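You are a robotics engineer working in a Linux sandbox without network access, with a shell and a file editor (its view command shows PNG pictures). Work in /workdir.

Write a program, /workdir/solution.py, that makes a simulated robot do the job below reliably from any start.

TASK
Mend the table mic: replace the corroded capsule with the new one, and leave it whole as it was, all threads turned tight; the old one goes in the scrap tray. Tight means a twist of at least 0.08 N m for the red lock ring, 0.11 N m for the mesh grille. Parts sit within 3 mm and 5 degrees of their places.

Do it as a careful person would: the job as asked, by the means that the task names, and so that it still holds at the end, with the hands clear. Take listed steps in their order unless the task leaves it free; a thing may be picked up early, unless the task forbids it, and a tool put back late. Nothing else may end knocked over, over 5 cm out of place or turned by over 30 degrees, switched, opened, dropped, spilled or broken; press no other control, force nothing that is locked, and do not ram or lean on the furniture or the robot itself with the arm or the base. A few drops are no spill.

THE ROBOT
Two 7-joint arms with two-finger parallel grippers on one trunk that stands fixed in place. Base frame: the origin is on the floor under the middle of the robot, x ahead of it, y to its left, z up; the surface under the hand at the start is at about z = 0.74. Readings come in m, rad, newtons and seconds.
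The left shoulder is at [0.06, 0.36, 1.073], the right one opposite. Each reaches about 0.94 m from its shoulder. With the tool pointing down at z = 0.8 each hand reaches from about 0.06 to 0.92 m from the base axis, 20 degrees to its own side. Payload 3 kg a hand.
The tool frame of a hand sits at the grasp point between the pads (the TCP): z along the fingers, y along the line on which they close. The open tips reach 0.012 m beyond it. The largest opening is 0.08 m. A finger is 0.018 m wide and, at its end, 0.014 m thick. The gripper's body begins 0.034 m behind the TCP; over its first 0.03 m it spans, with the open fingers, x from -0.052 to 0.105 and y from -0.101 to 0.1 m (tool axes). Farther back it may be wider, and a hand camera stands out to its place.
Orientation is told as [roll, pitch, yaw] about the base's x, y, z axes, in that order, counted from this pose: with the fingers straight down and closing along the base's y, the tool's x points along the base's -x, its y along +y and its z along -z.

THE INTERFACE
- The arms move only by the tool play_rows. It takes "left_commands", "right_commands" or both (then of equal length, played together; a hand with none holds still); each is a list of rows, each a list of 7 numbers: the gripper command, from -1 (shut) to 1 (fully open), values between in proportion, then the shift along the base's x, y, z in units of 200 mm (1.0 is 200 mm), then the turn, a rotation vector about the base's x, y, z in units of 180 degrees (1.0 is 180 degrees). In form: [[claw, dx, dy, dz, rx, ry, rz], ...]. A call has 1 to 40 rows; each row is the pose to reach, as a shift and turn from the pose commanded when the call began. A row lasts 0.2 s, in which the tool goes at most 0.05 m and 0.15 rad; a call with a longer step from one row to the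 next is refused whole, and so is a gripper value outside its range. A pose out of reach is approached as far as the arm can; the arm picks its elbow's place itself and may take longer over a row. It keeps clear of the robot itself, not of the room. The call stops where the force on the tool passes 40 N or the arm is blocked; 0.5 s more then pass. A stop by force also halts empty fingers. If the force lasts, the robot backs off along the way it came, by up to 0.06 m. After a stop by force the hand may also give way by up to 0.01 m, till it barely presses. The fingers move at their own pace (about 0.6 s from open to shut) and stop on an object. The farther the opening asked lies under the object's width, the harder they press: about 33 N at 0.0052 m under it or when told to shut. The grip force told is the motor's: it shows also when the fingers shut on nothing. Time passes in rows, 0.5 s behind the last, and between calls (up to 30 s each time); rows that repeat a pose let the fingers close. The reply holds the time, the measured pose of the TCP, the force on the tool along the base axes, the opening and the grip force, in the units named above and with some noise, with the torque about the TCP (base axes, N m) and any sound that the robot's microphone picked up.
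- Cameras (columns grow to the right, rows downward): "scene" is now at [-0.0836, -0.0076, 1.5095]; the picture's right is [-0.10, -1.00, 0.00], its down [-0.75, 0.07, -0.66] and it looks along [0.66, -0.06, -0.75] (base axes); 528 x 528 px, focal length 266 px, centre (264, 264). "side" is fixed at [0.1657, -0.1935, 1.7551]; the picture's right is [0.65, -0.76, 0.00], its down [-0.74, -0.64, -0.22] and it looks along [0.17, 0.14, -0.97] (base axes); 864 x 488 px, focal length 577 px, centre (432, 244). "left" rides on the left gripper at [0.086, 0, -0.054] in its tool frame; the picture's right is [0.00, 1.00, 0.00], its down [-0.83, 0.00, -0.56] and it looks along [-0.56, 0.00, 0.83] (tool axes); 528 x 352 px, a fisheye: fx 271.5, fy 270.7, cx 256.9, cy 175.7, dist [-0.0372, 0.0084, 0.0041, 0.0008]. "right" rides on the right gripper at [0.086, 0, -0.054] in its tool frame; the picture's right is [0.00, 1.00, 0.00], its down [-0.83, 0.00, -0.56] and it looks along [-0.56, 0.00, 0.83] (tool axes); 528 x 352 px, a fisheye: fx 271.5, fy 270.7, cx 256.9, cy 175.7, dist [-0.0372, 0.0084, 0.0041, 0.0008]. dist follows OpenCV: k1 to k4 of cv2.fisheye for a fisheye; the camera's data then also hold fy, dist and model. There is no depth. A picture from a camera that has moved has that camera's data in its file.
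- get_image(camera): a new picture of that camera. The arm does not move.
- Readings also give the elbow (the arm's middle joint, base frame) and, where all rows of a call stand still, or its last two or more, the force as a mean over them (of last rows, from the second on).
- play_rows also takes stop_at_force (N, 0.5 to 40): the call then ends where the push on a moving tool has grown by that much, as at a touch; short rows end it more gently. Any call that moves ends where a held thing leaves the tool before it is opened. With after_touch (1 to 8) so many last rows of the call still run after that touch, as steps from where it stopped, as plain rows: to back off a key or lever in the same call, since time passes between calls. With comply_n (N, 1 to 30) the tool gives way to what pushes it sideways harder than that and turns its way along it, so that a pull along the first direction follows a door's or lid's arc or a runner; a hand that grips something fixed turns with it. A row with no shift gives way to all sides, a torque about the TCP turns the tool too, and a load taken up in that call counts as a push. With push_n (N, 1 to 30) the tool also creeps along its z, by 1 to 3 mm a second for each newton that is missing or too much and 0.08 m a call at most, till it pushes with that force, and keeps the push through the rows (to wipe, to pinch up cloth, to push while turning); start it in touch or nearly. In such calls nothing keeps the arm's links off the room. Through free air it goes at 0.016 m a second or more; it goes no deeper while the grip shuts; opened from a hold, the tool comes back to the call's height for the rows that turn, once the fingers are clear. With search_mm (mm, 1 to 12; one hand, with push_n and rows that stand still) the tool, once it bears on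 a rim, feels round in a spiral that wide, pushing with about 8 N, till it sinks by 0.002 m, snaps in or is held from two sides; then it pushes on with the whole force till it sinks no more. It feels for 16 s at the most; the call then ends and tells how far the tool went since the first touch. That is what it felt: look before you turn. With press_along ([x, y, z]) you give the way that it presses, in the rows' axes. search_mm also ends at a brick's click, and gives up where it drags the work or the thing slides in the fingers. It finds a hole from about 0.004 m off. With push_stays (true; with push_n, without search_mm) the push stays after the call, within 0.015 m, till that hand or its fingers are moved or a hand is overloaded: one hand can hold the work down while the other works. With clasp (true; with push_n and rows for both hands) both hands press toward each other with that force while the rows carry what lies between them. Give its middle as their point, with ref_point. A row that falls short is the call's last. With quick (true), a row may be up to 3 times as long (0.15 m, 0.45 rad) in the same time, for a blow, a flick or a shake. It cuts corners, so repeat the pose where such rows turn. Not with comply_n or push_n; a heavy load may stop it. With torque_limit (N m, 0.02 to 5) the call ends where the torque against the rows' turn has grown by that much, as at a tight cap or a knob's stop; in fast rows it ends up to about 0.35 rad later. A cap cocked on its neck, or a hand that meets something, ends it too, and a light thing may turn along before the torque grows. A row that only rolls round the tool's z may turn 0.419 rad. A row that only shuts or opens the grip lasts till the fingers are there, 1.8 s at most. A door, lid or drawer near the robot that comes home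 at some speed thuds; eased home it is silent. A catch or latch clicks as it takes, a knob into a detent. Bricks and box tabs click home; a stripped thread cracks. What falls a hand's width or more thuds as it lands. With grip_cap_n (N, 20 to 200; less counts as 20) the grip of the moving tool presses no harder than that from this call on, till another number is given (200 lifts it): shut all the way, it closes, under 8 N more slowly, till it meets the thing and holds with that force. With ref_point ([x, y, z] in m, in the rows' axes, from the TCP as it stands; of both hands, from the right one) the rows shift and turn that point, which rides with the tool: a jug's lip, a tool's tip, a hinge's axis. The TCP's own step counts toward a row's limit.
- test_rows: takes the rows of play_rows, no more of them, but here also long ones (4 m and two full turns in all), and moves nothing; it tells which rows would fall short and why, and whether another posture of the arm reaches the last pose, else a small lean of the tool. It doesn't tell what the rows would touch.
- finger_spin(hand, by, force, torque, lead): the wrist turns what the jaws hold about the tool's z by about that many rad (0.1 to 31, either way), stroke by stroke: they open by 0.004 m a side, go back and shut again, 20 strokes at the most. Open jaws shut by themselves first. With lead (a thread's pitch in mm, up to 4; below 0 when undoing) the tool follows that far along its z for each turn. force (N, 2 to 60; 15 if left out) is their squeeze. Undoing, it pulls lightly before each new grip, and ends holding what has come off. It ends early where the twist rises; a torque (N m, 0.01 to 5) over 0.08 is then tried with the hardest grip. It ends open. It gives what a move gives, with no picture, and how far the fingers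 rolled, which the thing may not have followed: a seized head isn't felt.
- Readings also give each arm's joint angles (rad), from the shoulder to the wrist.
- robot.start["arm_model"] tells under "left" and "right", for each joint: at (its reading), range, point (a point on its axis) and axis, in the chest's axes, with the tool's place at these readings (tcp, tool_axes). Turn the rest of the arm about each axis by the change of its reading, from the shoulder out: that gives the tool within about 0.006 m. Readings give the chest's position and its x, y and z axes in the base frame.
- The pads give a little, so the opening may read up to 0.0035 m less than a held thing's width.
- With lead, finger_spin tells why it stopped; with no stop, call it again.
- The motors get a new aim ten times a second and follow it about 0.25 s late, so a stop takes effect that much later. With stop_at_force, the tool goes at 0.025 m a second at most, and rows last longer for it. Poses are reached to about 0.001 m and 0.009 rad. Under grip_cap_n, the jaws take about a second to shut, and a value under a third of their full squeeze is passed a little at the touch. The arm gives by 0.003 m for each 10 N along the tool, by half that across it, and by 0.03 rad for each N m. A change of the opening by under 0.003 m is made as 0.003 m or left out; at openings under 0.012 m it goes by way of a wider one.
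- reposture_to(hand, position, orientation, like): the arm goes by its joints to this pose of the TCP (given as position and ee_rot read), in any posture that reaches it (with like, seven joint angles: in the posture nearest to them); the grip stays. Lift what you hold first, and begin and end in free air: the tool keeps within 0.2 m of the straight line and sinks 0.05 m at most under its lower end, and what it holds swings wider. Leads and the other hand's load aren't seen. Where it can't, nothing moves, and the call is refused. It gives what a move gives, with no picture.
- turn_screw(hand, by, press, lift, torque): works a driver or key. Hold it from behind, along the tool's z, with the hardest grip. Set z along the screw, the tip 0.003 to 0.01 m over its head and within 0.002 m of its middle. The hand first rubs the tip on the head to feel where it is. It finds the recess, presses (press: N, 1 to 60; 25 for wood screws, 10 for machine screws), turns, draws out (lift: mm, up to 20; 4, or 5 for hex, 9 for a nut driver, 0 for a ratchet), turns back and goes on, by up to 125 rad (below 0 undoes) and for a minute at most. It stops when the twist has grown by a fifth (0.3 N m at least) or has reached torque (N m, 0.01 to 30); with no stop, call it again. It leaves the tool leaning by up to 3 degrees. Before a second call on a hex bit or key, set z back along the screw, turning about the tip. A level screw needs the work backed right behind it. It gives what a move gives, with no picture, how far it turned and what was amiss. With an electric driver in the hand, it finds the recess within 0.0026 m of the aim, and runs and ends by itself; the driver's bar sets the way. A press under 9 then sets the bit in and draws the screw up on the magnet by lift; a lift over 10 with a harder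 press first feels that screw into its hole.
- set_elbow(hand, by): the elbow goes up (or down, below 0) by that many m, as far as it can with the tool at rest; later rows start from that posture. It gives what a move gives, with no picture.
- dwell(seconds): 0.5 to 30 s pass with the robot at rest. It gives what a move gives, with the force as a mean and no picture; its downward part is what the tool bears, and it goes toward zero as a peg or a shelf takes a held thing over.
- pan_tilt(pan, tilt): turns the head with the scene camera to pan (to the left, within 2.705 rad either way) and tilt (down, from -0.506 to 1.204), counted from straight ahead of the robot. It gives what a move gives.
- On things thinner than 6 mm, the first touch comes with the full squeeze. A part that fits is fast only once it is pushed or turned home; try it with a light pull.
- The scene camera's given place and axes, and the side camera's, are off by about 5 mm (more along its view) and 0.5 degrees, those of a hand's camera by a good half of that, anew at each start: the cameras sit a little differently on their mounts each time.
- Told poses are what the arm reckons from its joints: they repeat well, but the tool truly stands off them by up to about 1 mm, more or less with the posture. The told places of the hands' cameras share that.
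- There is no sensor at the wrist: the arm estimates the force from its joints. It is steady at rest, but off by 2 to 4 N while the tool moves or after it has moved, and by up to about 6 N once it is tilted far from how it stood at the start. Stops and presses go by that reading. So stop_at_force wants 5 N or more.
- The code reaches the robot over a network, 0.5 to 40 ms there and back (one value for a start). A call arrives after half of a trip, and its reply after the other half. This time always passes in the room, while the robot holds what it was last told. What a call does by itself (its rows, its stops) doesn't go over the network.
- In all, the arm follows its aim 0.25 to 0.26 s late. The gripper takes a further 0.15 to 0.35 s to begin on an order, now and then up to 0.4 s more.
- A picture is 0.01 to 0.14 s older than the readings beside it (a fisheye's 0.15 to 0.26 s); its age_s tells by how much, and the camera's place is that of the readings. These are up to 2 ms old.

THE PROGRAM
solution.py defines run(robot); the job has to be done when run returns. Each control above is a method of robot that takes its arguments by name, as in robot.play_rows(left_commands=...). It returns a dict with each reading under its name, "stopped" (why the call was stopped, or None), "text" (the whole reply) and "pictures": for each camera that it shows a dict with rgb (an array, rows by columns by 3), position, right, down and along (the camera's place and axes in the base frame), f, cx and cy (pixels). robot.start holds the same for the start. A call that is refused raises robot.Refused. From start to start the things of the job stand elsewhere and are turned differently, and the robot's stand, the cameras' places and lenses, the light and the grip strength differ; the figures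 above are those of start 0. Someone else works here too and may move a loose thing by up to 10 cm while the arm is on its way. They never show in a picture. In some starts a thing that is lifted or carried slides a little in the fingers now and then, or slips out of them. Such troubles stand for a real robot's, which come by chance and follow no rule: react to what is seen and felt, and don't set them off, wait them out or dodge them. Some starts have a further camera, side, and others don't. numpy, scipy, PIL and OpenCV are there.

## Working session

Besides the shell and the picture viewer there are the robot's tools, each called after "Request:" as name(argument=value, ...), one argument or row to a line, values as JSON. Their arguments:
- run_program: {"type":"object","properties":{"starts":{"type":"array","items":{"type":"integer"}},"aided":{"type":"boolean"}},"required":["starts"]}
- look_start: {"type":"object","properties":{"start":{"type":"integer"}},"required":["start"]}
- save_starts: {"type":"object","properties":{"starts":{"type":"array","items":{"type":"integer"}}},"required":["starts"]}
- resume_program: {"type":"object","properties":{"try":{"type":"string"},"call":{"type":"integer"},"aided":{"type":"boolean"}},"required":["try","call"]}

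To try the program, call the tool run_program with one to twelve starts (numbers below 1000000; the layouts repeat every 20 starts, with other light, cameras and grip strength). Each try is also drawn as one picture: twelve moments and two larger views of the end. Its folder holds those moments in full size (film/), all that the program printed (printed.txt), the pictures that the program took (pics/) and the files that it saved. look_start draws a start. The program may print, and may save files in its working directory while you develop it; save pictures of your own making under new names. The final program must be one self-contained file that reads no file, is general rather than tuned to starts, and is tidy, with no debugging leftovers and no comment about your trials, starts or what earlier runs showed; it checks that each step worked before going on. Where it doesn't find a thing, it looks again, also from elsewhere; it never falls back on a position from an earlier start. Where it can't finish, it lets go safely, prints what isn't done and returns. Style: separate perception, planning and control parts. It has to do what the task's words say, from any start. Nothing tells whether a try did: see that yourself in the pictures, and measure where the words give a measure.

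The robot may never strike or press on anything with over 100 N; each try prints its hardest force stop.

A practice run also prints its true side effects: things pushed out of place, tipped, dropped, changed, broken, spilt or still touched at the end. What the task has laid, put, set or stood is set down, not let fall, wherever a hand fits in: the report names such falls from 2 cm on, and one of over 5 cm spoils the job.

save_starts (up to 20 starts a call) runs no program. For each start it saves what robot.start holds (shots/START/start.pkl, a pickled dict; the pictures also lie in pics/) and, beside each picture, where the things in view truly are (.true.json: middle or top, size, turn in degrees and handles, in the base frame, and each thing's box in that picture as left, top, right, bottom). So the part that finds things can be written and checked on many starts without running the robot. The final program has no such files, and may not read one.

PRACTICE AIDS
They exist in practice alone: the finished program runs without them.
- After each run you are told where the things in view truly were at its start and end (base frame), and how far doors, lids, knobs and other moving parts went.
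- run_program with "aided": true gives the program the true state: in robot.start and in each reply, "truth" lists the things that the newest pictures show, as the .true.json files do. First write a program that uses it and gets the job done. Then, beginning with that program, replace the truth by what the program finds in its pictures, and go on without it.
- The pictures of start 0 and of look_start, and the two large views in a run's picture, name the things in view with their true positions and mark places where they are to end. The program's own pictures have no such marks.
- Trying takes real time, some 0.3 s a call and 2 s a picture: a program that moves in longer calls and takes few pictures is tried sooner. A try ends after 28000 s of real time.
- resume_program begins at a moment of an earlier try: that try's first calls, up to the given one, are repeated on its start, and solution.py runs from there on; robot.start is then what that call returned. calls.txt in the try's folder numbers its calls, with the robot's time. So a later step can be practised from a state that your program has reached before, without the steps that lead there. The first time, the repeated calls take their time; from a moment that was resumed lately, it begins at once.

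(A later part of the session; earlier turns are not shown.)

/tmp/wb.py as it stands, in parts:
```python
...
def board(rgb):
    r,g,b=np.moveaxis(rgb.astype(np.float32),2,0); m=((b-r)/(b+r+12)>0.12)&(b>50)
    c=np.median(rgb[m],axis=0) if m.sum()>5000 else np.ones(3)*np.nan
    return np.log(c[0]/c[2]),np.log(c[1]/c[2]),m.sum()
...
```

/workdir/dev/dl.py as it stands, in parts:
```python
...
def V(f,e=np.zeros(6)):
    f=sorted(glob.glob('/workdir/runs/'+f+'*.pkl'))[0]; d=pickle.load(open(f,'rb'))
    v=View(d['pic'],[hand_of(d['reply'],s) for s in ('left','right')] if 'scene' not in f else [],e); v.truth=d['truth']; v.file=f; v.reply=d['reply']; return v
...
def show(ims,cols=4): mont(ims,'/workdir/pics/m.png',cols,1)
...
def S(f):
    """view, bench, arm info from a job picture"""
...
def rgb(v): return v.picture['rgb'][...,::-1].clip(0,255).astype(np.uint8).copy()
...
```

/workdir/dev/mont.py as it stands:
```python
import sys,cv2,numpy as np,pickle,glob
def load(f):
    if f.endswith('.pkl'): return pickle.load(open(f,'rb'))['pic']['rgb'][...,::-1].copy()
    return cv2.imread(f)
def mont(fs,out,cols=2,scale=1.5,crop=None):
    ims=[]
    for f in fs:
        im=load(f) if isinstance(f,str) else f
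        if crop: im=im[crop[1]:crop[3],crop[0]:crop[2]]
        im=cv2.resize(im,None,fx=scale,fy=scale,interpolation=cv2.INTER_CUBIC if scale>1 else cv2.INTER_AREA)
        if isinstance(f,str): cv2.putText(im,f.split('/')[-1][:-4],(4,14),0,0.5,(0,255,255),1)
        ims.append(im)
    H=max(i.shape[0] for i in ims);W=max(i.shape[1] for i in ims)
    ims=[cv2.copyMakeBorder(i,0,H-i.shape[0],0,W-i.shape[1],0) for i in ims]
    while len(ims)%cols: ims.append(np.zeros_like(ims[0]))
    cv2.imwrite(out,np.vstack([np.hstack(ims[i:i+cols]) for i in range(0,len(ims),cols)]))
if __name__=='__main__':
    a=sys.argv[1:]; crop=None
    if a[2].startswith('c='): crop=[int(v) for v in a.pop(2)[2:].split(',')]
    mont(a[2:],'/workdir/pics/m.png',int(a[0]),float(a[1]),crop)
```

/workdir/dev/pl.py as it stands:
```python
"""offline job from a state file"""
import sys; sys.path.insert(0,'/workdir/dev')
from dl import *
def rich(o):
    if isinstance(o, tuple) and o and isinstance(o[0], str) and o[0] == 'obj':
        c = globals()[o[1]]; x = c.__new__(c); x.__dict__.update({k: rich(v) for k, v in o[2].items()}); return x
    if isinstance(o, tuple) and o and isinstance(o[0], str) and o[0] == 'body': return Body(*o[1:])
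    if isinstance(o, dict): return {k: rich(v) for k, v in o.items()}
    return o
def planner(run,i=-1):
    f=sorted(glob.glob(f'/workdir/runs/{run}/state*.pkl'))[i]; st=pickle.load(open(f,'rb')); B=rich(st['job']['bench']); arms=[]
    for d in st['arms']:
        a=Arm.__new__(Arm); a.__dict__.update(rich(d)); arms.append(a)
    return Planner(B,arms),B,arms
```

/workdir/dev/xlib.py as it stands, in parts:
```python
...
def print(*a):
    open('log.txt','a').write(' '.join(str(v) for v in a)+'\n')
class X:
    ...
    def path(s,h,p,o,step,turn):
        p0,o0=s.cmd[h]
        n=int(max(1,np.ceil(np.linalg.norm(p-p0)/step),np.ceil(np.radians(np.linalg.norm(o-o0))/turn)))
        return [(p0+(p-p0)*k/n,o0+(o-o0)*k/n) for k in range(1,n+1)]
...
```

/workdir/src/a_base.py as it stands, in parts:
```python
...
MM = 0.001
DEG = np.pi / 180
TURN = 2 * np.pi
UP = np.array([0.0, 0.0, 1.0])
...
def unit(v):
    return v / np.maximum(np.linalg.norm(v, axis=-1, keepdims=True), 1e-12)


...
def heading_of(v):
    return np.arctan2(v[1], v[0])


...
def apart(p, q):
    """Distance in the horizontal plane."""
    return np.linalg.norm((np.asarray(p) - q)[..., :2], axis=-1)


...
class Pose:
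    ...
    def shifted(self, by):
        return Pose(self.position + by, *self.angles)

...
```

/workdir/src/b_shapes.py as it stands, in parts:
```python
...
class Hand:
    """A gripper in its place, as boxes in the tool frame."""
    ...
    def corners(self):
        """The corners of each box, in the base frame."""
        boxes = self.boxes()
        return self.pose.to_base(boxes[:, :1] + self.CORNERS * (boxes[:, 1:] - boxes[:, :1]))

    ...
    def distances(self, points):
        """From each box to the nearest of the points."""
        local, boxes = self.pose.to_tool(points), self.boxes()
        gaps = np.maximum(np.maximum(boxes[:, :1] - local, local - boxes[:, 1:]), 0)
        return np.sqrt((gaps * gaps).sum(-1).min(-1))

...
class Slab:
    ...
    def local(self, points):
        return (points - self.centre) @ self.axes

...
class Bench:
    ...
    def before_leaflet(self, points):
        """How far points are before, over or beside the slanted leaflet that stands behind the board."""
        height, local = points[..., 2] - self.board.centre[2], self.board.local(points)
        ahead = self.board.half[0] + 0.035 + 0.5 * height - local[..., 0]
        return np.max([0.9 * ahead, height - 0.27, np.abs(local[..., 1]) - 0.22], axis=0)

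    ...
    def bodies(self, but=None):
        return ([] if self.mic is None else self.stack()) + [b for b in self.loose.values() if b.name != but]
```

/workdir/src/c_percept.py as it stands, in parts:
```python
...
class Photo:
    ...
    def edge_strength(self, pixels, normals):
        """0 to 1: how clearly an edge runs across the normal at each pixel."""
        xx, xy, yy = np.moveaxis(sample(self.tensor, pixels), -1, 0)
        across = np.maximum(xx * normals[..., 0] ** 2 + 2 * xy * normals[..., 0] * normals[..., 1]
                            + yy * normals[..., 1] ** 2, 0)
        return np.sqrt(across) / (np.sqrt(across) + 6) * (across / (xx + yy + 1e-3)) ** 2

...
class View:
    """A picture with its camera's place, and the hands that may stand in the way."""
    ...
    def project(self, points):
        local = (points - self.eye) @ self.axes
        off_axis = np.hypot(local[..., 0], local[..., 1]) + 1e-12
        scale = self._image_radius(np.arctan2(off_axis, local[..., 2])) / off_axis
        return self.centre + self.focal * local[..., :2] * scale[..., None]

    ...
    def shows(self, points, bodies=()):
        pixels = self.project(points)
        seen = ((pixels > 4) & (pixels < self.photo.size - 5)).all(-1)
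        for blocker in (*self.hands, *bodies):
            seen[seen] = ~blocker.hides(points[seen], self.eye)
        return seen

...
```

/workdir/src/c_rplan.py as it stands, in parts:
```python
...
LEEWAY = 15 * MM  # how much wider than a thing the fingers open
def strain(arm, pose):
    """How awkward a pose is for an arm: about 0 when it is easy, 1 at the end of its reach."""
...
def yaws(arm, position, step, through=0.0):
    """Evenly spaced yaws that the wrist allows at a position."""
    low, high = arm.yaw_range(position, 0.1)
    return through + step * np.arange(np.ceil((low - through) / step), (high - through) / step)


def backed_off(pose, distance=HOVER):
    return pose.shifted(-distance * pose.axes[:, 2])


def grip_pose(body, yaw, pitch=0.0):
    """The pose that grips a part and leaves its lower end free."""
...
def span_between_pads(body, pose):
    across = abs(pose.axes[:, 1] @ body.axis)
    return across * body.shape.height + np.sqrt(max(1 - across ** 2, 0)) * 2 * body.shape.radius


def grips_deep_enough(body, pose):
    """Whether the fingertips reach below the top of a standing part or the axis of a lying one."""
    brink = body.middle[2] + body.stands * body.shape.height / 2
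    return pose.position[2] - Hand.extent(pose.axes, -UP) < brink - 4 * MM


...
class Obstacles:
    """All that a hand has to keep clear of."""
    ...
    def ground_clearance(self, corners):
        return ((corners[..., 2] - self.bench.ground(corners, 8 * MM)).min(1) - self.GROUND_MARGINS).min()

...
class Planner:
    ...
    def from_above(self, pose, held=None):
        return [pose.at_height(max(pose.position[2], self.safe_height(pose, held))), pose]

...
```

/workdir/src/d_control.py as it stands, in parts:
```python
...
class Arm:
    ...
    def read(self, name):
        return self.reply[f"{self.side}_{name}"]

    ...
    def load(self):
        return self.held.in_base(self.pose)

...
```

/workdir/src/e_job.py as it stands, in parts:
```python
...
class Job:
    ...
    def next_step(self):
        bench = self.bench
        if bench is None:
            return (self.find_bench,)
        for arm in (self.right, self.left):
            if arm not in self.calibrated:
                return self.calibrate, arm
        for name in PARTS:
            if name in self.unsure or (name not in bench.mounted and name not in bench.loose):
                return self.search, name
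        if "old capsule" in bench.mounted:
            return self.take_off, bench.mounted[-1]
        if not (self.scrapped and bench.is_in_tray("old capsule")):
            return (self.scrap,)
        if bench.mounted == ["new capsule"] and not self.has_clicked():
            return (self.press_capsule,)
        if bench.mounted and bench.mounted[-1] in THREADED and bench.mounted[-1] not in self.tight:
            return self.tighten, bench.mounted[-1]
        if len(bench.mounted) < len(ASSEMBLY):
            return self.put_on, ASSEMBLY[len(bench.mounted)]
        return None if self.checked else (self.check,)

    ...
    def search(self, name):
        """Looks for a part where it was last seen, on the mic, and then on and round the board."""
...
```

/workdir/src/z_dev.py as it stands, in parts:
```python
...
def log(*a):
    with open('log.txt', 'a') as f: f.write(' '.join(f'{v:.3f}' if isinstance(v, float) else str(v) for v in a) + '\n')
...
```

```bash
cd /workdir/dev; cat > t9.py <<'E'
from pl import *
P,B,arms=planner('042_start2009')
print('board',B.board.centre,np.degrees(B.board.heading),B.board.half,'mic',B.mic)
for n,b in B.loose.items(): print(n,b.middle,b.axis, B.board.local(b.middle), 'lowest',b.lowest)
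body=B.loose['new capsule']
ob=Obstacles(B,B.bodies(but=body.name))
for arm in arms:
  for pitch in np.array([0,12,-12,24,-22,34,-29,44,54])*DEG:
    for turn in np.arange(4)*90*DEG:
      for yaw in yaws(arm,body.middle,TURN,heading_of(body.axis)+turn):
        pose=grip_pose(body,yaw,pitch); op=span_between_pads(body,pose)+0.6*LEEWAY
        hand=Hand(pose,op+0.4*LEEWAY)
        up=max(1.3*MM-ob.ground_clearance(hand.corners()),0); pose=pose.shifted(UP*up)
        eff=max(strain(arm,s) for s in (*P.from_above(pose),backed_off(pose)))
        h=Hand(pose,op)
        print(arm.side,round(pitch/DEG),round(yaw/DEG),'up %.1f'%(up*1e3),'eff %.2f'%eff,'deep',grips_deep_enough(body,pose),'leaf %.0f'%(B.before_leaflet(h.corners()).min()*1e3), 'things %.0f'%((h.distances(ob.things)-ob.MARGINS).min()*1e3))
E
python3 t9.py | head -90
```

```text
board [0.53 0.07 0.75] 0.0 [0.15 0.29] mic [ 0.47 -0.05  0.75]
nest [ 0.63 -0.17  0.75] [0. 0. 1.] [ 0.1  -0.24] lowest 0.748960666870023
grille [0.58 0.11 0.78] [0. 0. 1.] [0.05 0.04] lowest 0.7489783833074811
foam [0.53 0.31 0.76] [-0.01  0.    1.  ] [0.   0.24] lowest 0.7490342624035464
ring [0.45 0.21 0.76] [-0.01 -0.01  1.  ] [-0.08  0.14] lowest 0.7489570116754342
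old capsule [0.63 0.28 0.77] [0. 0. 1.] [0.1  0.21] lowest 0.7530323826141979
new capsule [ 0.71 -0.04  0.75] [ 0.89 -0.44 -0.13] [ 0.18 -0.11] lowest 0.7399944241138401
left 0 -26 up 4.0 eff 0.93 deep True leaf -65 things 36
left 0 64 up 12.3 eff 0.90 deep False leaf -77 things 40
left 0 -206 up 4.0 eff 0.93 deep True leaf -108 things 36
left 0 -116 up 12.3 eff 0.90 deep False leaf -98 things 50
left 12 -26 up 5.8 eff 1.12 deep True leaf -75 things 41
left 12 64 up 13.9 eff 0.89 deep False leaf -83 things 53
left 12 -206 up 5.6 eff 0.78 deep True leaf -90 things 34
left 12 -116 up 13.9 eff 0.92 deep False leaf -84 things 51
left -12 -26 up 5.6 eff 0.78 deep True leaf -53 things 34
left -12 64 up 13.9 eff 0.92 deep False leaf -68 things 22
left -12 -206 up 5.8 eff 1.12 deep True leaf -122 things 41
left -12 -116 up 13.9 eff 0.89 deep False leaf -109 things 50
left 24 -26 up 7.1 eff 1.36 deep True leaf -85 things 45
left 24 64 up 14.9 eff 0.89 deep False leaf -90 things 51
left 24 -206 up 6.5 eff 0.67 deep True leaf -69 things 32
left 24 -116 up 14.9 eff 0.96 deep False leaf -69 things 57
left -22 -26 up 12.2 eff 0.68 deep False leaf -40 things 35
left -22 64 up 14.8 eff 0.95 deep False leaf -61 things 14
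left -22 -206 up 6.9 eff 1.32 deep True leaf -132 things 44
left -22 -116 up 14.8 eff 0.89 deep False leaf -117 things 50
left 34 -26 up 7.6 eff 1.56 deep True leaf -94 things 48
left 34 64 up 15.2 eff 0.91 deep False leaf -95 things 51
left 34 -206 up 6.7 eff 0.82 deep True leaf -51 things 31
left 34 -116 up 15.2 eff 1.00 deep False leaf -58 things 48
left -29 -26 up 25.5 eff 0.61 deep False leaf -26 things 32
left -29 64 up 24.9 eff 0.97 deep False leaf -52 things 13
left -29 -206 up 17.2 eff 1.46 deep False leaf -133 things 54
left -29 -116 up 24.9 eff 0.89 deep False leaf -118 things 50
left 44 -26 up 7.9 eff 1.75 deep True leaf -104 things 51
left 44 64 up 15.4 eff 0.93 deep False leaf -99 things 51
left 44 -206 up 15.8 eff 1.47 deep False leaf -28 things 26
left 44 -116 up 15.4 eff 1.06 deep False leaf -47 things 35
left 54 -26 up 18.4 eff 1.92 deep False leaf -106 things 58
left 54 64 up 25.8 eff 0.95 deep False leaf -100 things 51
left 54 -206 up 26.0 eff 2.11 deep False leaf -8 things 9
left 54 -116 up 25.8 eff 1.12 deep False leaf -31 things 27
right 0 -26 up 4.0 eff 0.75 deep True leaf -65 things 36
right 0 64 up 12.3 eff 0.73 deep False leaf -77 things 40
right 0 154 up 4.0 eff 0.75 deep True leaf -108 things 36
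right 12 -26 up 5.8 eff 0.86 deep True leaf -75 things 41
right 12 64 up 13.9 eff 0.88 deep False leaf -83 things 53
right 12 154 up 5.6 eff 0.66 deep True leaf -90 things 34
right -12 -26 up 5.6 eff 0.66 deep True leaf -53 things 34
right -12 64 up 13.9 eff 0.62 deep False leaf -68 things 22
right -12 154 up 5.8 eff 0.86 deep True leaf -122 things 41
right 24 -26 up 7.1 eff 1.02 deep True leaf -85 things 45
right 24 64 up 14.9 eff 1.07 deep False leaf -90 things 51
right 24 154 up 6.5 eff 0.60 deep True leaf -69 things 32
right -22 -26 up 12.2 eff 0.60 deep False leaf -40 things 35
right -22 64 up 14.8 eff 0.55 deep False leaf -61 things 14
right -22 154 up 6.9 eff 1.00 deep True leaf -132 things 44
right 34 -26 up 7.6 eff 1.16 deep True leaf -94 things 48
right 34 64 up 15.2 eff 1.23 deep False leaf -95 things 51
right 34 154 up 6.7 eff 0.58 deep True leaf -51 things 31
right -29 -26 up 25.5 eff 0.57 deep False leaf -26 things 32
right -29 64 up 24.9 eff 0.51 deep False leaf -52 things 13
right -29 154 up 17.2 eff 1.09 deep False leaf -133 things 54
right 44 -26 up 7.9 eff 1.30 deep True leaf -104 things 51
right 44 64 up 15.4 eff 1.38 deep False leaf -99 things 51
right 44 154 up 15.8 eff 0.70 deep False leaf -28 things 26
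right 54 -26 up 18.4 eff 1.42 deep False leaf -106 things 58
right 54 64 up 25.8 eff 1.53 deep False leaf -100 things 51
right 54 154 up 26.0 eff 1.05 deep False leaf -8 things 9
```

View /workdir/runs/042_start2009/film.png

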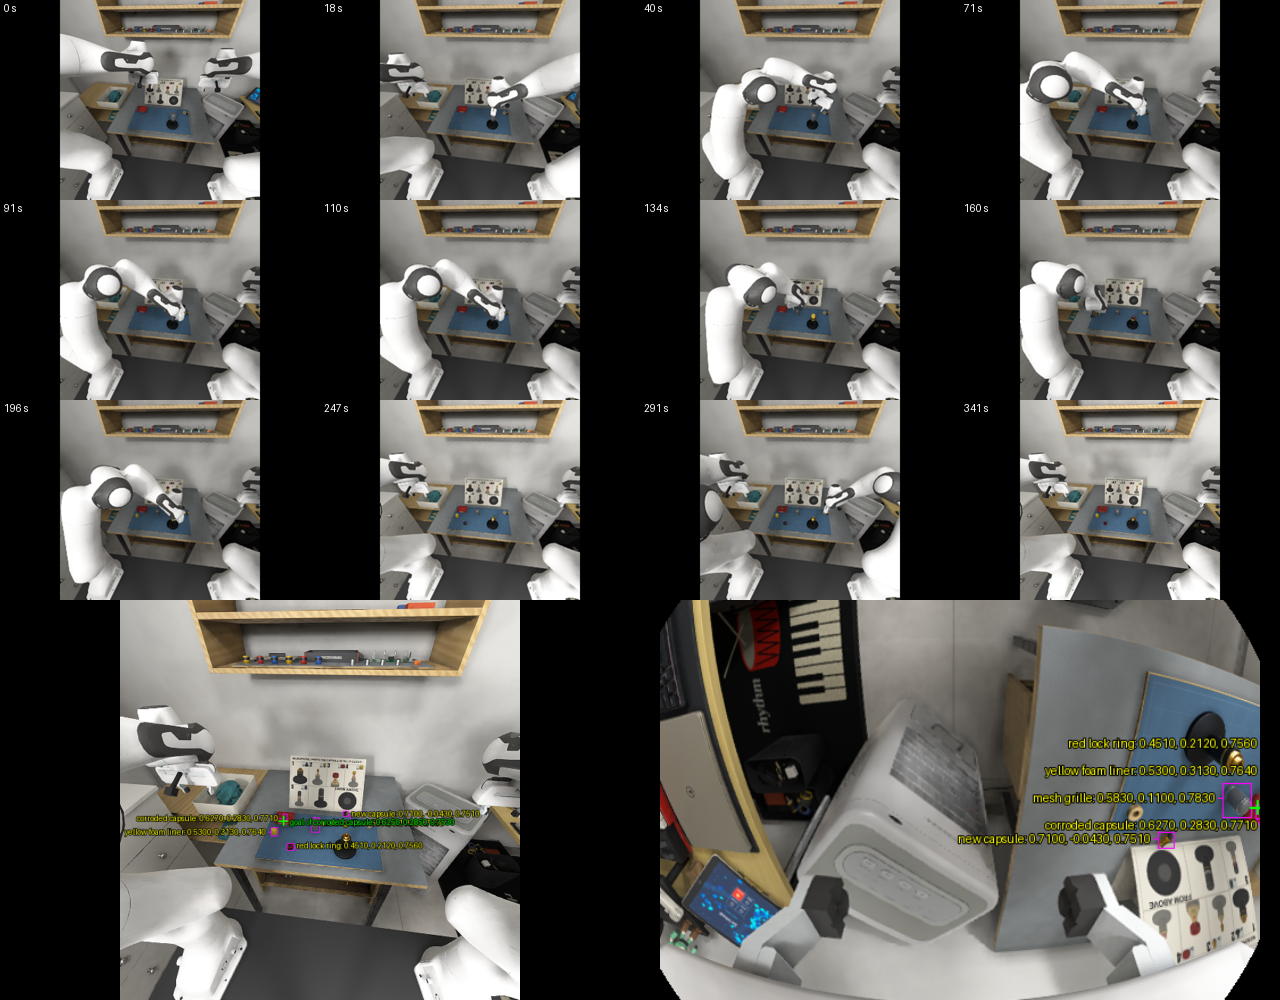

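```bash
cd /workdir/dev; cat dl.py; python3 - <<'E'
import json,glob,pickle
for s in (0,3,9,14):
    f=glob.glob(f'/workdir/shots/{s}/pics/*scene*.true.json')
    if not f: print(s,'none'); continue
    d=json.load(open(f[0]))
    d=d if isinstance(d,list) else d.get('things',d)
    for t in d:
        if any(k in t['name'] for k in ('leaf','board','mat','table mic','manual','card')): print(s,t)
E
ls /workdir/shots | head -50 | tr '\n' ' '
```

```text
import sys,glob,pickle,os,json
src=''.join(open('/workdir/src/'+f).read() for f in sorted(os.listdir('/workdir/src')) if f[1]=='_' and f[0]<'y' and f.endswith('.py'))
exec(compile(src,'sol','exec'))
from mont import mont
NOTES=[]
def NOTE(*a): NOTES.append(a)
np.set_printoptions(suppress=True,precision=2,linewidth=200)
def hand_of(rep,side):
    ax=Rotation.from_euler('xyz',rep[side+'_ee_rot']).as_matrix()@FINGERS_DOWN
    return Hand(Pose.of(rep[side+'_position'],ax,0),rep[side+'_width'])
def V(f,e=np.zeros(6)):
    f=sorted(glob.glob('/workdir/runs/'+f+'*.pkl'))[0]; d=pickle.load(open(f,'rb'))
    v=View(d['pic'],[hand_of(d['reply'],s) for s in ('left','right')] if 'scene' not in f else [],e); v.truth=d['truth']; v.file=f; v.reply=d['reply']; return v
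def T(v,name):
    for t in v.truth or []:
        if name in t['name'] and 'centre' in t: return np.array(t['centre'])
def overlay(v,bodies,size=400,focus=None,pad=8):
    P=[v.outline(b,bodies) for b in bodies]; uv=v.project(np.vstack([p[0] for p in P])); n=np.vstack([p[1] for p in P])
    f=uv if focus is None else v.project(focus.outline(v.eye,0.002)[0])
    if not len(uv): return np.zeros((size,size,3),np.uint8)
    off,w=v.photo.nearest_edges(uv,n,1.5); c=(f.max(0)+f.min(0))/2; R=(f.max(0)-f.min(0)).max()/2+pad; k=size/2/R
    M=np.array([[k,0,size/2-k*c[0]],[0,k,size/2-k*c[1]]]); im=v.picture['rgb'][...,::-1]/255.; im=im/np.percentile(im,99)
    im=cv2.warpAffine((255*np.clip(im,0,1)**0.7).astype(np.uint8),M,(size,size),flags=cv2.INTER_CUBIC)
    for p,o,ww in zip(uv,off,w): cv2.circle(im,tuple(np.round((p-c)*k+size/2).astype(int)),1,(0,255,0) if ww>0.2 and abs(o)<0.8 else (0,0,255),-1)
    return im
def show(ims,cols=4): mont(ims,'/workdir/pics/m.png',cols,1)
def reshape(name,sec):
    sh=SHAPES[name]; SHAPES[name]=Shape(*[(r,z,c,k) for (r,z),c,k in zip(sec,sh.creases,sh.colours)])
def profile_fit(name,scenes,groups,reach=2,sig=0.6):
    """groups: list of (coord, [corner indices]) that move together; scenes: (view,bodies)"""
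    sh=SHAPES[name]; J=[];r=[];W=[]
    for v,bodies in scenes:
        bodies=[Body(b.name,b.base,b.axis) for b in bodies]
        for b in bodies:
            if b.name!=name: continue
            P,n=v.outline(b,bodies)
            if not len(P): continue
            uv=v.project(P); off,w=v.photo.nearest_edges(uv,n,reach); rz=np.stack(b.polar(P),1)
            A=sh.section[:-1]; D=np.diff(sh.section,axis=0); t=np.clip(((rz[:,None]-A)*D).sum(2)/((D*D).sum(1)+1e-15),0,1)
            i=np.linalg.norm(A+t[...,None]*D-rz[:,None],axis=2).argmin(1); t=t[np.arange(len(i)),i]
            out=unit(P-b.base-rz[:,1:]*b.axis); g=[((v.project(P+d*1e-5)-uv)*n).sum(1)/1e-2 for d in (out,b.axis)]
            J.append(np.stack([g[c]*(np.isin(i,ix)*(1-t)+np.isin(i+1,ix)*t) for c,ix in groups],1)); r.append(-off); W.append(w)
    J=np.vstack(J);r=np.concatenate(r);W=np.concatenate(W);d=np.zeros(len(groups))
    for it in range(8):
        w=W/(1+((r+J@d)/0.6)**2)**2; H=J.T@(J*w[:,None]); d=-np.linalg.solve(H/10+np.eye(len(d))/sig**2,J.T@(w*r)/10)
    sec=sh.section/MM
    for (c,ix),dd in zip(groups,d): sec[ix,c]+=dd
    reshape(name,sec); return sec
def DRAW(s): LAST.append(s)
LAST=[]
def S(f):
    """view, bench, arm info from a job picture"""
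    f=sorted(glob.glob('/workdir/runs/'+f+'*.pkl'))[0]; d=pickle.load(open(f,'rb')); st=d['state']; side='left' if f.endswith('left.pkl') else 'right'
    B=Bench(Slab(*st['board'])); B.tray=st['tray'] and Slab(*st['tray']); B.mic=st['mic']; B.mounted=st['mounted']; B.loose={k:Body(k,*v) for k,v in st['loose'].items()}
    hands={}
    for s in ('left','right'):
        h=hand_of(d['reply'],s); hands[s]=Hand(h.pose.shifted(-st['arms'][s]['pos']),h.opening)
    a=st['arms'][side]; pic={**d['pic'],'position':d['pic']['position']-a['pos'],'rgb':d['pic']['rgb']/tint_of(f,side)}
    v=View(pic,[hands[side],hands['left' if side=='right' else 'right']],a['cam']); v.truth=d['truth']; v.file=f
    v.load=a['held'] and Body(*a['held']).in_base(hands[side].pose)
    return v,B
def rgb(v): return v.picture['rgb'][...,::-1].clip(0,255).astype(np.uint8).copy()
def tint_of(f,side):
    run=os.path.dirname(f)
    if not open(run+'/log.txt').readline().startswith('===== find_bench'):
        run=[r for r in sorted(glob.glob('/workdir/runs/*_'+run.split('_')[-1]))][0]
    return colour_cast(cv2.imread(run+f'/pics/000_{side}.png')[...,::-1])
0 {'name': 'microphone leaflet', 'centre': [0.675, -0.025, 0.873], 'size': [0.42, 0.193, 0.265], 'yaw': -90.0, 'tilt': 0, 'foot_top_z': [0.74, 1.005], 'box': [183, 180, 307, 272]}
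0 {'name': 'table mic', 'centre': [0.32, -0.145, 0.8], 'size': [0.11, 0.11, 0.103], 'yaw': -90.0, 'tilt': 0, 'foot_top_z': [0.749, 0.852], 'box': [278, 310, 313, 343]}
0 {'name': 'blue project board', 'centre': [0.38, -0.025, 0.75], 'size': [0.58, 0.31, 0.02], 'yaw': -90.0, 'tilt': 0, 'foot_top_z': [0.74, 0.759], 'box': [156, 270, 358, 371]}
3 {'name': 'microphone leaflet', 'centre': [0.675, 0.125, 0.873], 'size': [0.42, 0.193, 0.265], 'yaw': -90.0, 'tilt': 0, 'foot_top_z': [0.74, 1.005], 'box': [223, 144, 353, 247]}
3 {'name': 'blue project board', 'centre': [0.38, 0.125, 0.75], 'size': [0.58, 0.31, 0.02], 'yaw': -90.0, 'tilt': 0, 'foot_top_z': [0.74, 0.759], 'box': [166, 234, 356, 345]}
9 {'name': 'microphone leaflet', 'centre': [0.825, 0.075, 0.873], 'size': [0.42, 0.193, 0.265], 'yaw': -90.0, 'tilt': 0, 'foot_top_z': [0.74, 1.005], 'box': [182, 105, 284, 189]}
9 {'name': 'blue project board', 'centre': [0.53, 0.075, 0.75], 'size': [0.58, 0.31, 0.02], 'yaw': -90.0, 'tilt': 0, 'foot_top_z': [0.74, 0.759], 'box': [160, 191, 313, 257]}
9 {'name': 'table mic', 'centre': [0.47, -0.045, 0.8], 'size': [0.11, 0.11, 0.103], 'yaw': -90.0, 'tilt': 0, 'foot_top_z': [0.749, 0.852], 'box': [253, 218, 281, 242]}
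14 {'name': 'microphone leaflet', 'centre': [0.675, -0.025, 0.873], 'size': [0.42, 0.193, 0.265], 'yaw': -90.0, 'tilt': 0, 'foot_top_z': [0.74, 1.005], 'box': [203, 174, 319, 256]}
14 {'name': 'table mic', 'centre': [0.32, -0.145, 0.8], 'size': [0.11, 0.11, 0.103], 'yaw': -90.0, 'tilt': 0, 'foot_top_z': [0.749, 0.852], 'box': [285, 295, 318, 325]}
14 {'name': 'blue project board', 'centre': [0.38, -0.025, 0.75], 'size': [0.58, 0.31, 0.02], 'yaw': -90.0, 'tilt': 0, 'foot_top_z': [0.74, 0.759], 'box': [174, 260, 358, 342]}
0 1 10 11 12 13 14 15 16 17 18 19 2 3 4 5 6 7 8 9 
```

```bash
cd /workdir/dev; python3 - <<'E'
import pickle,numpy as np
from PIL import Image
ims=[]
for k in (34,35):
    d=pickle.load(open(f'/workdir/runs/042_start2009/x{k:03d}_left.pkl','rb'))
    ims.append(np.asarray(d['pic']['rgb']).astype(np.uint8))
Image.fromarray(np.vstack(ims)).resize((792,1056)).save('/workdir/pics/m.png')
E
```

```text
(no output)
```

View /workdir/pics/m.png

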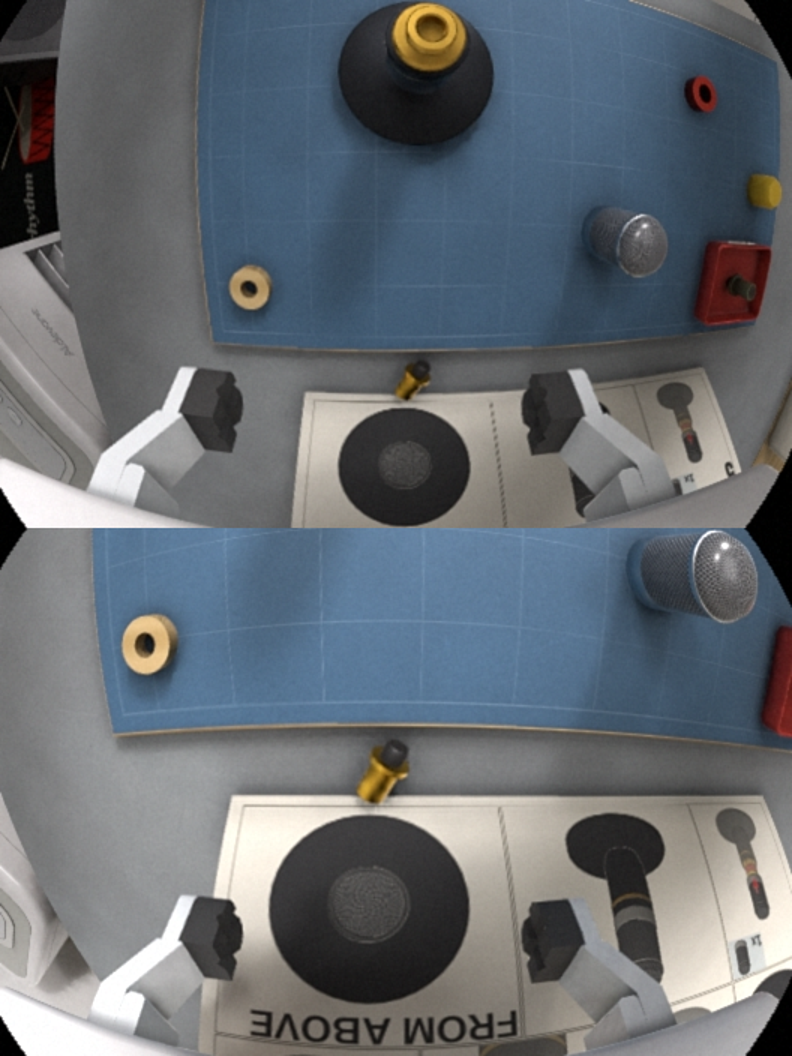

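```bash
cd /workdir/dev; sed -n 1,75p ../src/c_percept.py; cat inject.py
```

```text
# ======================================================================================
# Perception
# ======================================================================================

def ramp(x, low, high):
    return np.clip((x - low) / (high - low), 0, 1)


def sample(image, pixels):
    """Bilinear look-up of an image at an array of pixels."""
    grid = pixels.reshape(-1, pixels.shape[-2], 2).astype(np.float32)
    values = cv2.remap(image, grid, None, cv2.INTER_LINEAR, borderMode=cv2.BORDER_REPLICATE)
    return values.reshape(pixels.shape[:-1] + image.shape[2:])


def colour_cast(rgb):
    """A hand camera's tint, from the white gripper at the foot of a picture that was taken well above the table."""
    height, width = rgb.shape[:2]
    white = np.median(rgb[-height // 25:, width // 4:-width // 4], axis=(0, 1)) + 5
    return np.clip(white / white.mean(), 0.8, 1.25)


class Photo:
    """What is read from a picture's pixels alone: how well they match each colour, and edges."""

    def __init__(self, rgb):
        rgb = rgb.astype(np.float32)
        height, width = rgb.shape[:2]
        self.size = np.array([width, height])
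        rgb *= 90 / max(np.median(rgb[height // 8:-height // 3, width // 5:-width // 5]), 10)
        self.image = cv2.GaussianBlur(rgb, (0, 0), 0.7)
        soft = cv2.GaussianBlur(rgb, (0, 0), 1.1)
        dx, dy = cv2.Sobel(soft, -1, 1, 0) / 8, cv2.Sobel(soft, -1, 0, 1) / 8
        self.tensor = np.dstack([(dx * dx).sum(2), (dx * dy).sum(2), (dy * dy).sum(2)])
        r, g, b = np.moveaxis(soft, 2, 0)
        warm, red, light = (r - b) / (r + b + 12), (r - g) / (r + g + 12), (r + g + b) / 3
        plain = ramp(warm, -0.19, -0.11) * ramp(warm, 0.2, 0.1)
        yellow = ramp(red, 0.3, 0.2)
        speckle = cv2.blur(np.abs(rgb.mean(2) - cv2.medianBlur(rgb.mean(2), 5)), (3, 3))
        grain = cv2.medianBlur(np.minimum(16 * speckle, 255).astype(np.uint8), 11)
        self.colours = {
            "blue": ramp(warm, -0.09, -0.17),
            "gold": ramp(warm, 0.22, 0.42) * yellow * ramp(light, 25, 40),
            "wood": ramp(warm, 0.05, 0.15) * ramp(warm, 0.5, 0.38) * yellow * ramp(light, 55, 80),
            "olive": ramp(warm, 0.02, 0.08) * ramp(warm, 0.4, 0.27) * yellow * ramp(light, 145, 115),
            "red": ramp(red, 0.08, 0.2) * ramp(g - b, 0.5 * (r - g), 0.3 * (r - g) - 1e-3),
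            "dark": ramp(warm, -0.22, -0.12) * ramp(warm, 0.3, 0.18) * ramp(light, 100, 65),
            "grey": plain * ramp(light, 35, 55),
            "mesh": plain * ramp(grain / (np.median(grain) + 2), 1.4, 2.6),
        }

    def edge_strength(self, pixels, normals):
        """0 to 1: how clearly an edge runs across the normal at each pixel."""
        xx, xy, yy = np.moveaxis(sample(self.tensor, pixels), -1, 0)
        across = np.maximum(xx * normals[..., 0] ** 2 + 2 * xy * normals[..., 0] * normals[..., 1]
                            + yy * normals[..., 1] ** 2, 0)
        return np.sqrt(across) / (np.sqrt(across) + 6) * (across / (xx + yy + 1e-3)) ** 2

    def nearest_edges(self, pixels, normals, reach):
        """For each pixel, the offset along its normal of the best edge within reach, and a weight."""
        step = 0.25
        offsets = np.arange(-reach - 1, reach + 1.01, step)
        line = pixels[:, None] + normals[:, None] * offsets[:, None]
        along = (normals[:, ::-1] * [-1, 1])[:, None]
        profile = sum(sample(self.image, line + k * along) for k in (-1.3, 0, 1.3)) / 3
        slope = np.linalg.norm(profile[:, 4:] - profile[:, :-4], axis=2)
        offsets, inner = offsets[3:-3], slope[:, 1:-1]
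        merit = inner * (inner >= slope[:, 2:]) * (inner >= slope[:, :-2]) * np.exp(-0.5 * (offsets / reach) ** 2)
        rows, best = np.arange(len(pixels)), merit.argmax(1)
        level_ = 0.75 * inner[rows, best][:, None]
        crest = np.maximum(inner - level_, 0) * (np.abs(offsets - offsets[best][:, None]) <= 1)
        found = (crest * offsets).sum(1) / (crest.sum(1) + 1e-9)
        return found, ramp(inner[rows, best], 2, 12) * (merit[rows, best] > 0)


DevJob.MOST_SETBACKS = 18
DevJob.MOST_ALIKE = 7
_play0 = Arm._play
INJ = dict(n=0, rng=None, p=0.2, q=0.05, most=6)
def _play1(self, path, **options):
    if INJ['rng'] is None: INJ['rng'] = np.random.default_rng(int(self.robot.start['pictures']['scene']['rgb'].sum()) if 'scene' in self.robot.start['pictures'] else 1)
    rng = INJ['rng']
    if self.held and not options and INJ['n'] < INJ['most'] and path[0][0].position[2] + path[-1][0].position[2] > 1.68 and rng.random() < INJ['p' if len(path) >= 6 else 'q']:
        k = int(rng.integers(0, max(1, len(path) - 3))); INJ['n'] += 1
        log('INJECT', self.held.name, path[k][0].position)
        held, opening = self.held, self.opening
        self.held = None
        _play0(self, path[:k + 1] + [(path[k][0], self.held_width + 7 * MM)] * 4)
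        self.held = held
        return _play0(self, [(self.aim, opening)] * 4 + (path[k + 1:] if PARTS[held.name].squash else []))
    return _play0(self, path, **options)
Arm._play = _play1
```

```bash
cd /workdir/dev; cat > t10.py <<'E'
from dl import *
ims=[]
fs=sorted(glob.glob('/workdir/runs/042_start2009/x0*.pkl'))
for k in (31,32,33,1,7,11):
    f=[f for f in fs if f'x{k:03d}' in f][0]
    v=V(f[len('/workdir/runs/'):-4]); im=rgb(v)
    x0=0.7285
    for slope,col in ((0.5,(0,0,255)),(0.7,(0,255,0))):
        for y in (0.075-0.21,0.075+0.21):
            P=np.array([[x0+slope*h,y,0.74+h] for h in np.linspace(0,0.265,14)])
            for p in v.project(P):
                if np.isfinite(p).all(): cv2.circle(im,tuple(np.round(p).astype(int).tolist()),1,col,-1)
    ims.append(im)
show(ims,2)
E
python3 t10.py
```

```text
(no output)
```

View /workdir/pics/m.png

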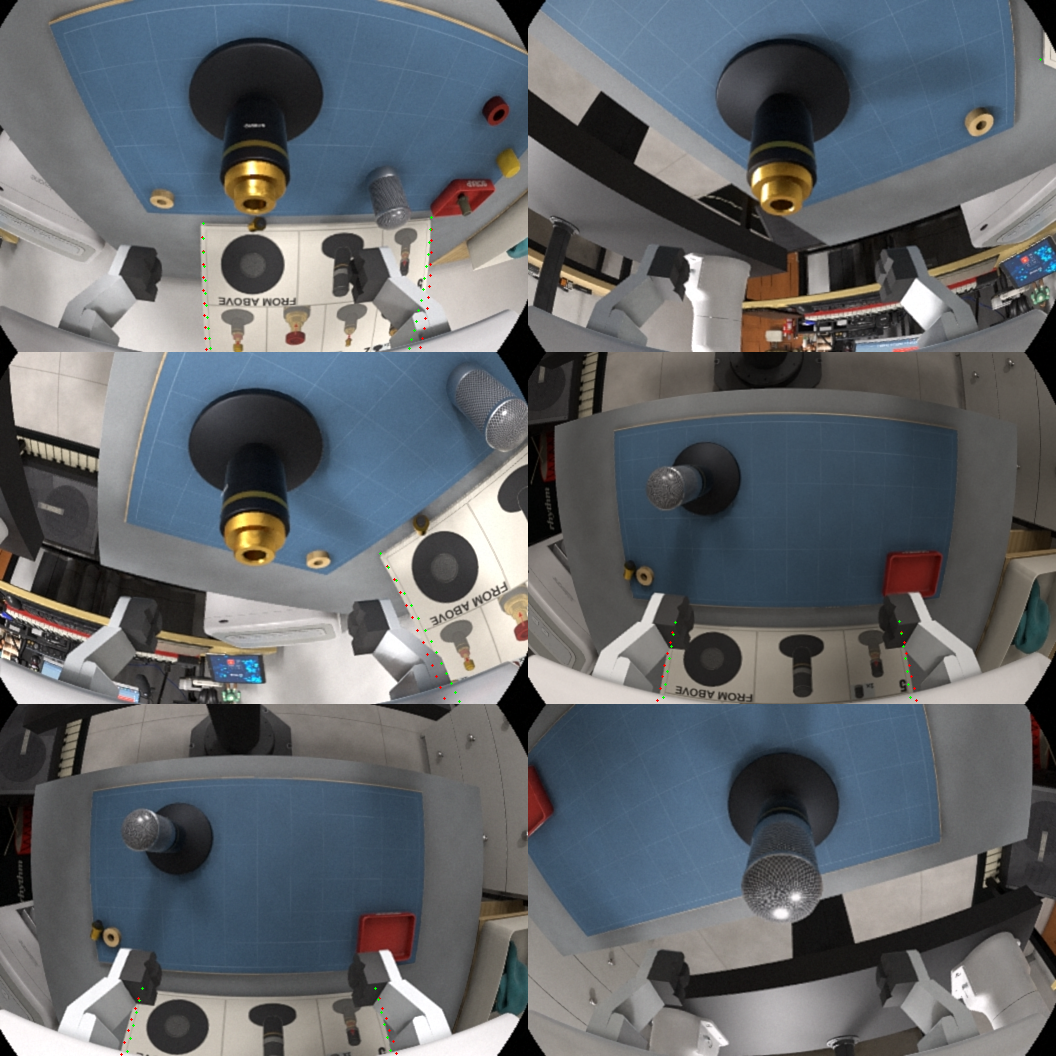

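```bash
cd /workdir/dev; cat > t10.py <<'E'
from dl import *
for s in (0,3,5,9,14,17):
    st=pickle.load(open(f'/workdir/shots/{s}/start.pkl','rb'))
    for cam in ('scene','side'):
        if cam not in st['pictures']: continue
        d=json.load(open(glob.glob(f'/workdir/shots/{s}/pics/*{cam}*.true.json')[0])); d=d if isinstance(d,list) else d.get('things',d)
        t=[t for t in d if 'leaflet' in t['name']]
        if not t: continue
        t=t[0]; v=View(st['pictures'][cam]); c=np.array(t['centre']); out=[]
        for slope in (0.5,0.6,0.7):
            P=np.array([[c[0]-0.0965+slope*h,c[1]+y,0.74+h] for h in (0,0.265) for y in (-0.21,0.21)]); uv=v.project(P)
            out.append(np.r_[uv.min(0),uv.max(0)].round().astype(int).tolist())
        print(s,cam,t['box'],out)
E
python3 t10.py
cd /workdir; grep -h -A14 "slipped out" runs/0[34]*_start*/log.txt | grep -c slipped
python3 - <<'E'
import glob,re,pickle,sys
sys.path.insert(0,'/workdir/dev')
import os
os.chdir('/workdir/dev')
from pl import *
rows=[]
for f in sorted(glob.glob('/workdir/runs/0[2-4]*_start*/log.txt')):
    L=open(f).read().split('\n'); run=f.split('/')[-2]
    try: P,B,arms=planner(run)
    except Exception as e: continue
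    inj=False
    for i,l in enumerate(L):
        if l.startswith('INJECT'): inj=True
        m=re.match(r'!!!!! the (.*) slipped out',l)
        if m:
            nm={'old capsule':'corroded','new capsule':'new'}.get(m[1],m[1])
            for l2 in L[i+1:i+80]:
                if l2.startswith('      T') and nm in l2:
                    p=np.array(eval(re.search(r'\[.*\]',l2)[0])); rows.append((run,m[1],inj,B.board.local(p),apart(p,B.mic),p[2],l2.split('tilt')[1])); break
            inj=False
print(len(rows))
for r in rows:
    if abs(r[3][0])>0.135 or abs(r[3][1])>0.28 or (r[4]<0.085): print(r[0],r[1],'inj' if r[2] else 'REAL',r[3].round(3),round(r[4],3),r[5],r[6])
E
```

```text
0 scene [183, 180, 307, 272] [[184, 184, 308, 272], [185, 180, 306, 272], [185, 176, 306, 272]]
0 side [433, 0, 717, 192] [[423, -69, 705, 215], [423, -81, 716, 215], [423, -92, 727, 215]]
3 scene [223, 144, 353, 247] [[221, 152, 350, 252], [221, 147, 350, 252], [221, 143, 351, 252]]
3 side [267, 0, 537, 131] [[237, -63, 544, 127], [236, -80, 541, 127], [235, -97, 539, 127]]
5 scene [172, 136, 291, 228] [[173, 137, 295, 228], [174, 133, 295, 228], [174, 130, 295, 228]]
5 side [319, 0, 590, 122] [[291, -75, 598, 126], [294, -91, 599, 126], [297, -107, 599, 126]]
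9 scene [182, 105, 284, 189] [[173, 108, 284, 190], [174, 104, 283, 190], [175, 101, 283, 190]]
9 side [343, 0, 633, 151] [[344, -98, 646, 154], [344, -112, 650, 154], [344, -126, 655, 154]]
14 scene [203, 174, 319, 256] [[201, 177, 317, 256], [202, 173, 316, 256], [203, 169, 315, 256]]
14 side [234, 0, 502, 133] [[199, -65, 507, 135], [197, -83, 503, 135], [195, -100, 501, 135]]
17 scene [185, 151, 297, 233] [[181, 154, 295, 234], [182, 150, 294, 234], [183, 146, 293, 234]]
17 side [434, 0, 700, 238] [[436, -31, 696, 238], [436, -42, 707, 238], [436, -52, 719, 238]]
32
140
020_start121 foam REAL [-0.05 -0.11] 0.01 0.886  34
020_start123 foam REAL [-0.06 -0.11] 0.002 0.906  1
020_start126 foam REAL [-0.06 -0.12] 0.002 0.874  0
021_start147 grille REAL [-0.2   0.06] 0.227 0.771  163
021_start156 grille REAL [-0.06 -0.12] 0.002 0.871  0
024_start160 foam inj [-0.06 -0.12] 0.002 0.906  0
024_start163 old capsule inj [-0.   -0.06] 0.079 0.76  98
024_start165 grille inj [-0.06 -0.11] 0.002 0.933  0
024_start169 new capsule inj [-0.12 -0.08] 0.07 0.76  98
024_start169 new capsule REAL [-0.17 -0.03] 0.142 0.753  72
024_start169 new capsule inj [ 0.01 -0.36] 0.252 0.751  98
024_start169 foam inj [-0.06 -0.12] 0.003 0.906  0
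024_start169 grille inj [-0.06 -0.12] 0.001 0.935  0
025_start161 grille inj [-0.06 -0.12] 0.001 0.871  0
025_start162 ring inj [-0.06 -0.12] 0.001 0.855  0
025_start164 ring inj [-0.06 -0.12] 0.003 0.855  0
025_start164 ring inj [-0.06 -0.12] 0.003 0.855  0
025_start167 grille REAL [-0.06 -0.12] 0.001 0.871  0
025_start167 new capsule inj [-0.06 -0.12] 0.001 0.862  0
025_start171 foam inj [-0.06 -0.12] 0.004 0.874  0
025_start171 ring inj [-0.06 -0.12] 0.004 0.855  0
025_start171 ring inj [-0.06 -0.12] 0.002 0.873  22
025_start173 ring inj [-0.05 -0.12] 0.001 0.872  39
025_start178 ring inj [-0.06 -0.12] 0.001 0.872  24
026_start166 ring inj [-0.06 -0.12] 0.001 0.855  0
026_start168 foam inj [-0.06 -0.12] 0.001 0.886  0
026_start168 ring inj [-0.06 -0.12] 0.001 0.855  0
026_start171 grille inj [-0.06 -0.12] 0.007 0.871  0
026_start173 grille inj [-0.05 -0.12] 0.011 0.871  0
026_start177 new capsule inj [-0.02 -0.18] 0.071 0.76  98
026_start178 foam inj [-0.06 -0.12] 0.006 0.886  22
026_start178 foam inj [-0.06 -0.12] 0.006 0.898  22
026_start178 foam REAL [-0.06 -0.12] 0.001 0.874  0
027_start171 grille inj [-0.07 -0.12] 0.002 0.871  0
027_start174 grille inj [-0.06 -0.12] 0.009 0.871  0
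027_start174 new capsule inj [-0.05 -0.12] 0.004 0.862  0
027_start176 ring inj [-0.08 -0.05] 0.075 0.756  0
027_start176 new capsule inj [-0.06 -0.11] 0.006 0.865  17
027_start176 ring inj [-0.06 -0.12] 0.001 0.855  0
027_start177 foam inj [-0.06 -0.12] 0.001 0.874  0
027_start179 grille inj [-0.06 -0.12] 0.003 0.871  0
027_start179 old capsule REAL [-0.04 -0.31] 0.195 0.758  0
031_start187 grille REAL [-0.06 -0.12] 0.01 0.871  0
034_start205 ring REAL [-0.06 -0.12] 0.003 0.897  1
034_start215 grille REAL [-0.06 -0.11] 0.0 0.871  0
035_start246 grille REAL [-0.06 -0.12] 0.006 0.871  0
035_start246 grille REAL [-0.07 -0.04] 0.082 0.771  90
035_start250 grille REAL [-0.06 -0.12] 0.004 0.871  0
039_start261 new capsule REAL [-0.05 -0.35] 0.234 0.751  98
039_start261 grille REAL [-0.06 -0.12] 0.001 0.935  0
041_start1011 new capsule REAL [-0.06 -0.12] 0.001 0.882  0
041_start1018 foam REAL [-0.06 -0.12] 0.001 0.908  3
041_start1021 old capsule REAL [-0.06 -0.12] 0.001 0.862  0
042_start2009 new capsule REAL [ 0.18 -0.11] 0.24 0.751  98
```

```bash
cd /workdir/dev; cat > t10.py <<'E'
from dl import *
import itertools
# fit the leaflet's side edges and foot in calibrated hand pictures
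fs=[]
for run in sorted(glob.glob('/workdir/runs/042_start*'))[:8]:
    fs+= sorted(glob.glob(run+'/x0*left.pkl'))[8::3]
Vs=[]
for f in fs:
    v,B=S(f[len('/workdir/runs/'):-4]); t=[t for t in v.truth or [] if 'leaflet' in t['name']]
    if t: Vs.append((v,np.array(t[0]['centre']),B))
print(len(Vs))
def score(foot,slope,half):
    tot=0;n=0
    for v,c,B in Vs:
        for P,tn in [(np.array([[c[0]-0.295+foot+slope*h,c[1]+y,0.74+h] for h in np.linspace(0.01,0.25,25)]),np.array([slope,0,1.])) for y in (-half,half)]+[(np.array([[c[0]-0.295+foot,c[1]+y,0.742] for y in np.linspace(-0.2,0.2,25)]),np.array([0,1.,0]))]:
            ok=v.shows(P,[]); 
            if ok.sum()<2: continue
            P=P[ok]; uv=v.project(P); t=unit(v.project(P+tn*1e-3)-uv); nn=t[:,::-1]*[1,-1]
            tot+=v.photo.edge_strength(uv[:,None],nn[:,None]).sum(); n+=len(P)
    return tot/n
for slope in (0.5,0.55,0.58,0.62,0.66,0.7):
    print(slope,[round(score(foot,slope,0.21),3) for foot in (0.19,0.194,0.196,0.198,0.2,0.202,0.206)])
print([ (B.board.half.round(4), (B.board.centre-c+[0.295,0,0])[:2].round(4)*1000, round(np.degrees(B.board.heading),2)) for v,c,B in Vs[::6]])
E
python3 t10.py
```

```text
92
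0.5 [np.float64(0.387), np.float64(0.528), np.float64(0.608), np.float64(0.673), np.float64(0.687), np.float64(0.668), np.float64(0.546)]
0.55 [np.float64(0.409), np.float64(0.538), np.float64(0.61), np.float64(0.67), np.float64(0.675), np.float64(0.652), np.float64(0.534)]
0.58 [np.float64(0.42), np.float64(0.539), np.float64(0.608), np.float64(0.661), np.float64(0.664), np.float64(0.641), np.float64(0.53)]
0.62 [np.float64(0.427), np.float64(0.535), np.float64(0.598), np.float64(0.643), np.float64(0.647), np.float64(0.63), np.float64(0.524)]
0.66 [np.float64(0.428), np.float64(0.524), np.float64(0.581), np.float64(0.626), np.float64(0.636), np.float64(0.623), np.float64(0.519)]
0.7 [np.float64(0.423), np.float64(0.509), np.float64(0.564), np.float64(0.613), np.float64(0.628), np.float64(0.619), np.float64(0.515)]
[(array([0.15, 0.29]), array([-1. , -0.5]), np.float64(0.0)), (array([0.15, 0.29]), array([-1. , -0.5]), np.float64(0.0)), (array([0.15, 0.28]), array([-1., -2.]), np.float64(0.0)), (array([0.15, 0.28]), array([-1., -2.]), np.float64(0.0)), (array([0.15, 0.28]), array([-3.5,  2.5]), np.float64(0.0)), (array([0.15, 0.28]), array([-3.5,  2.5]), np.float64(0.0)), (array([0.15, 0.29]), array([-0. ,  1.5]), np.float64(0.0)), (array([0.15, 0.29]), array([-0. ,  1.5]), np.float64(0.0)), (array([0.15, 0.29]), array([ 3.5, -1.5]), np.float64(0.0)), (array([0.15, 0.29]), array([ 3.5, -1.5]), np.float64(0.0)), (array([0.15, 0.29]), array([5. , 0.5]), np.float64(0.0)), (array([0.15, 0.29]), array([5. , 0.5]), np.float64(0.0)), (array([0.15, 0.29]), array([5. , 0.5]), np.float64(0.0)), (array([0.15, 0.29]), array([-1. , -4.5]), np.float64(0.0)), (array([0.15, 0.29]), array([-2.5, -1.5]), np.float64(0.0)), (array([0.15, 0.29]), array([-2.5, -1.5]), np.float64(0.0))]
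```

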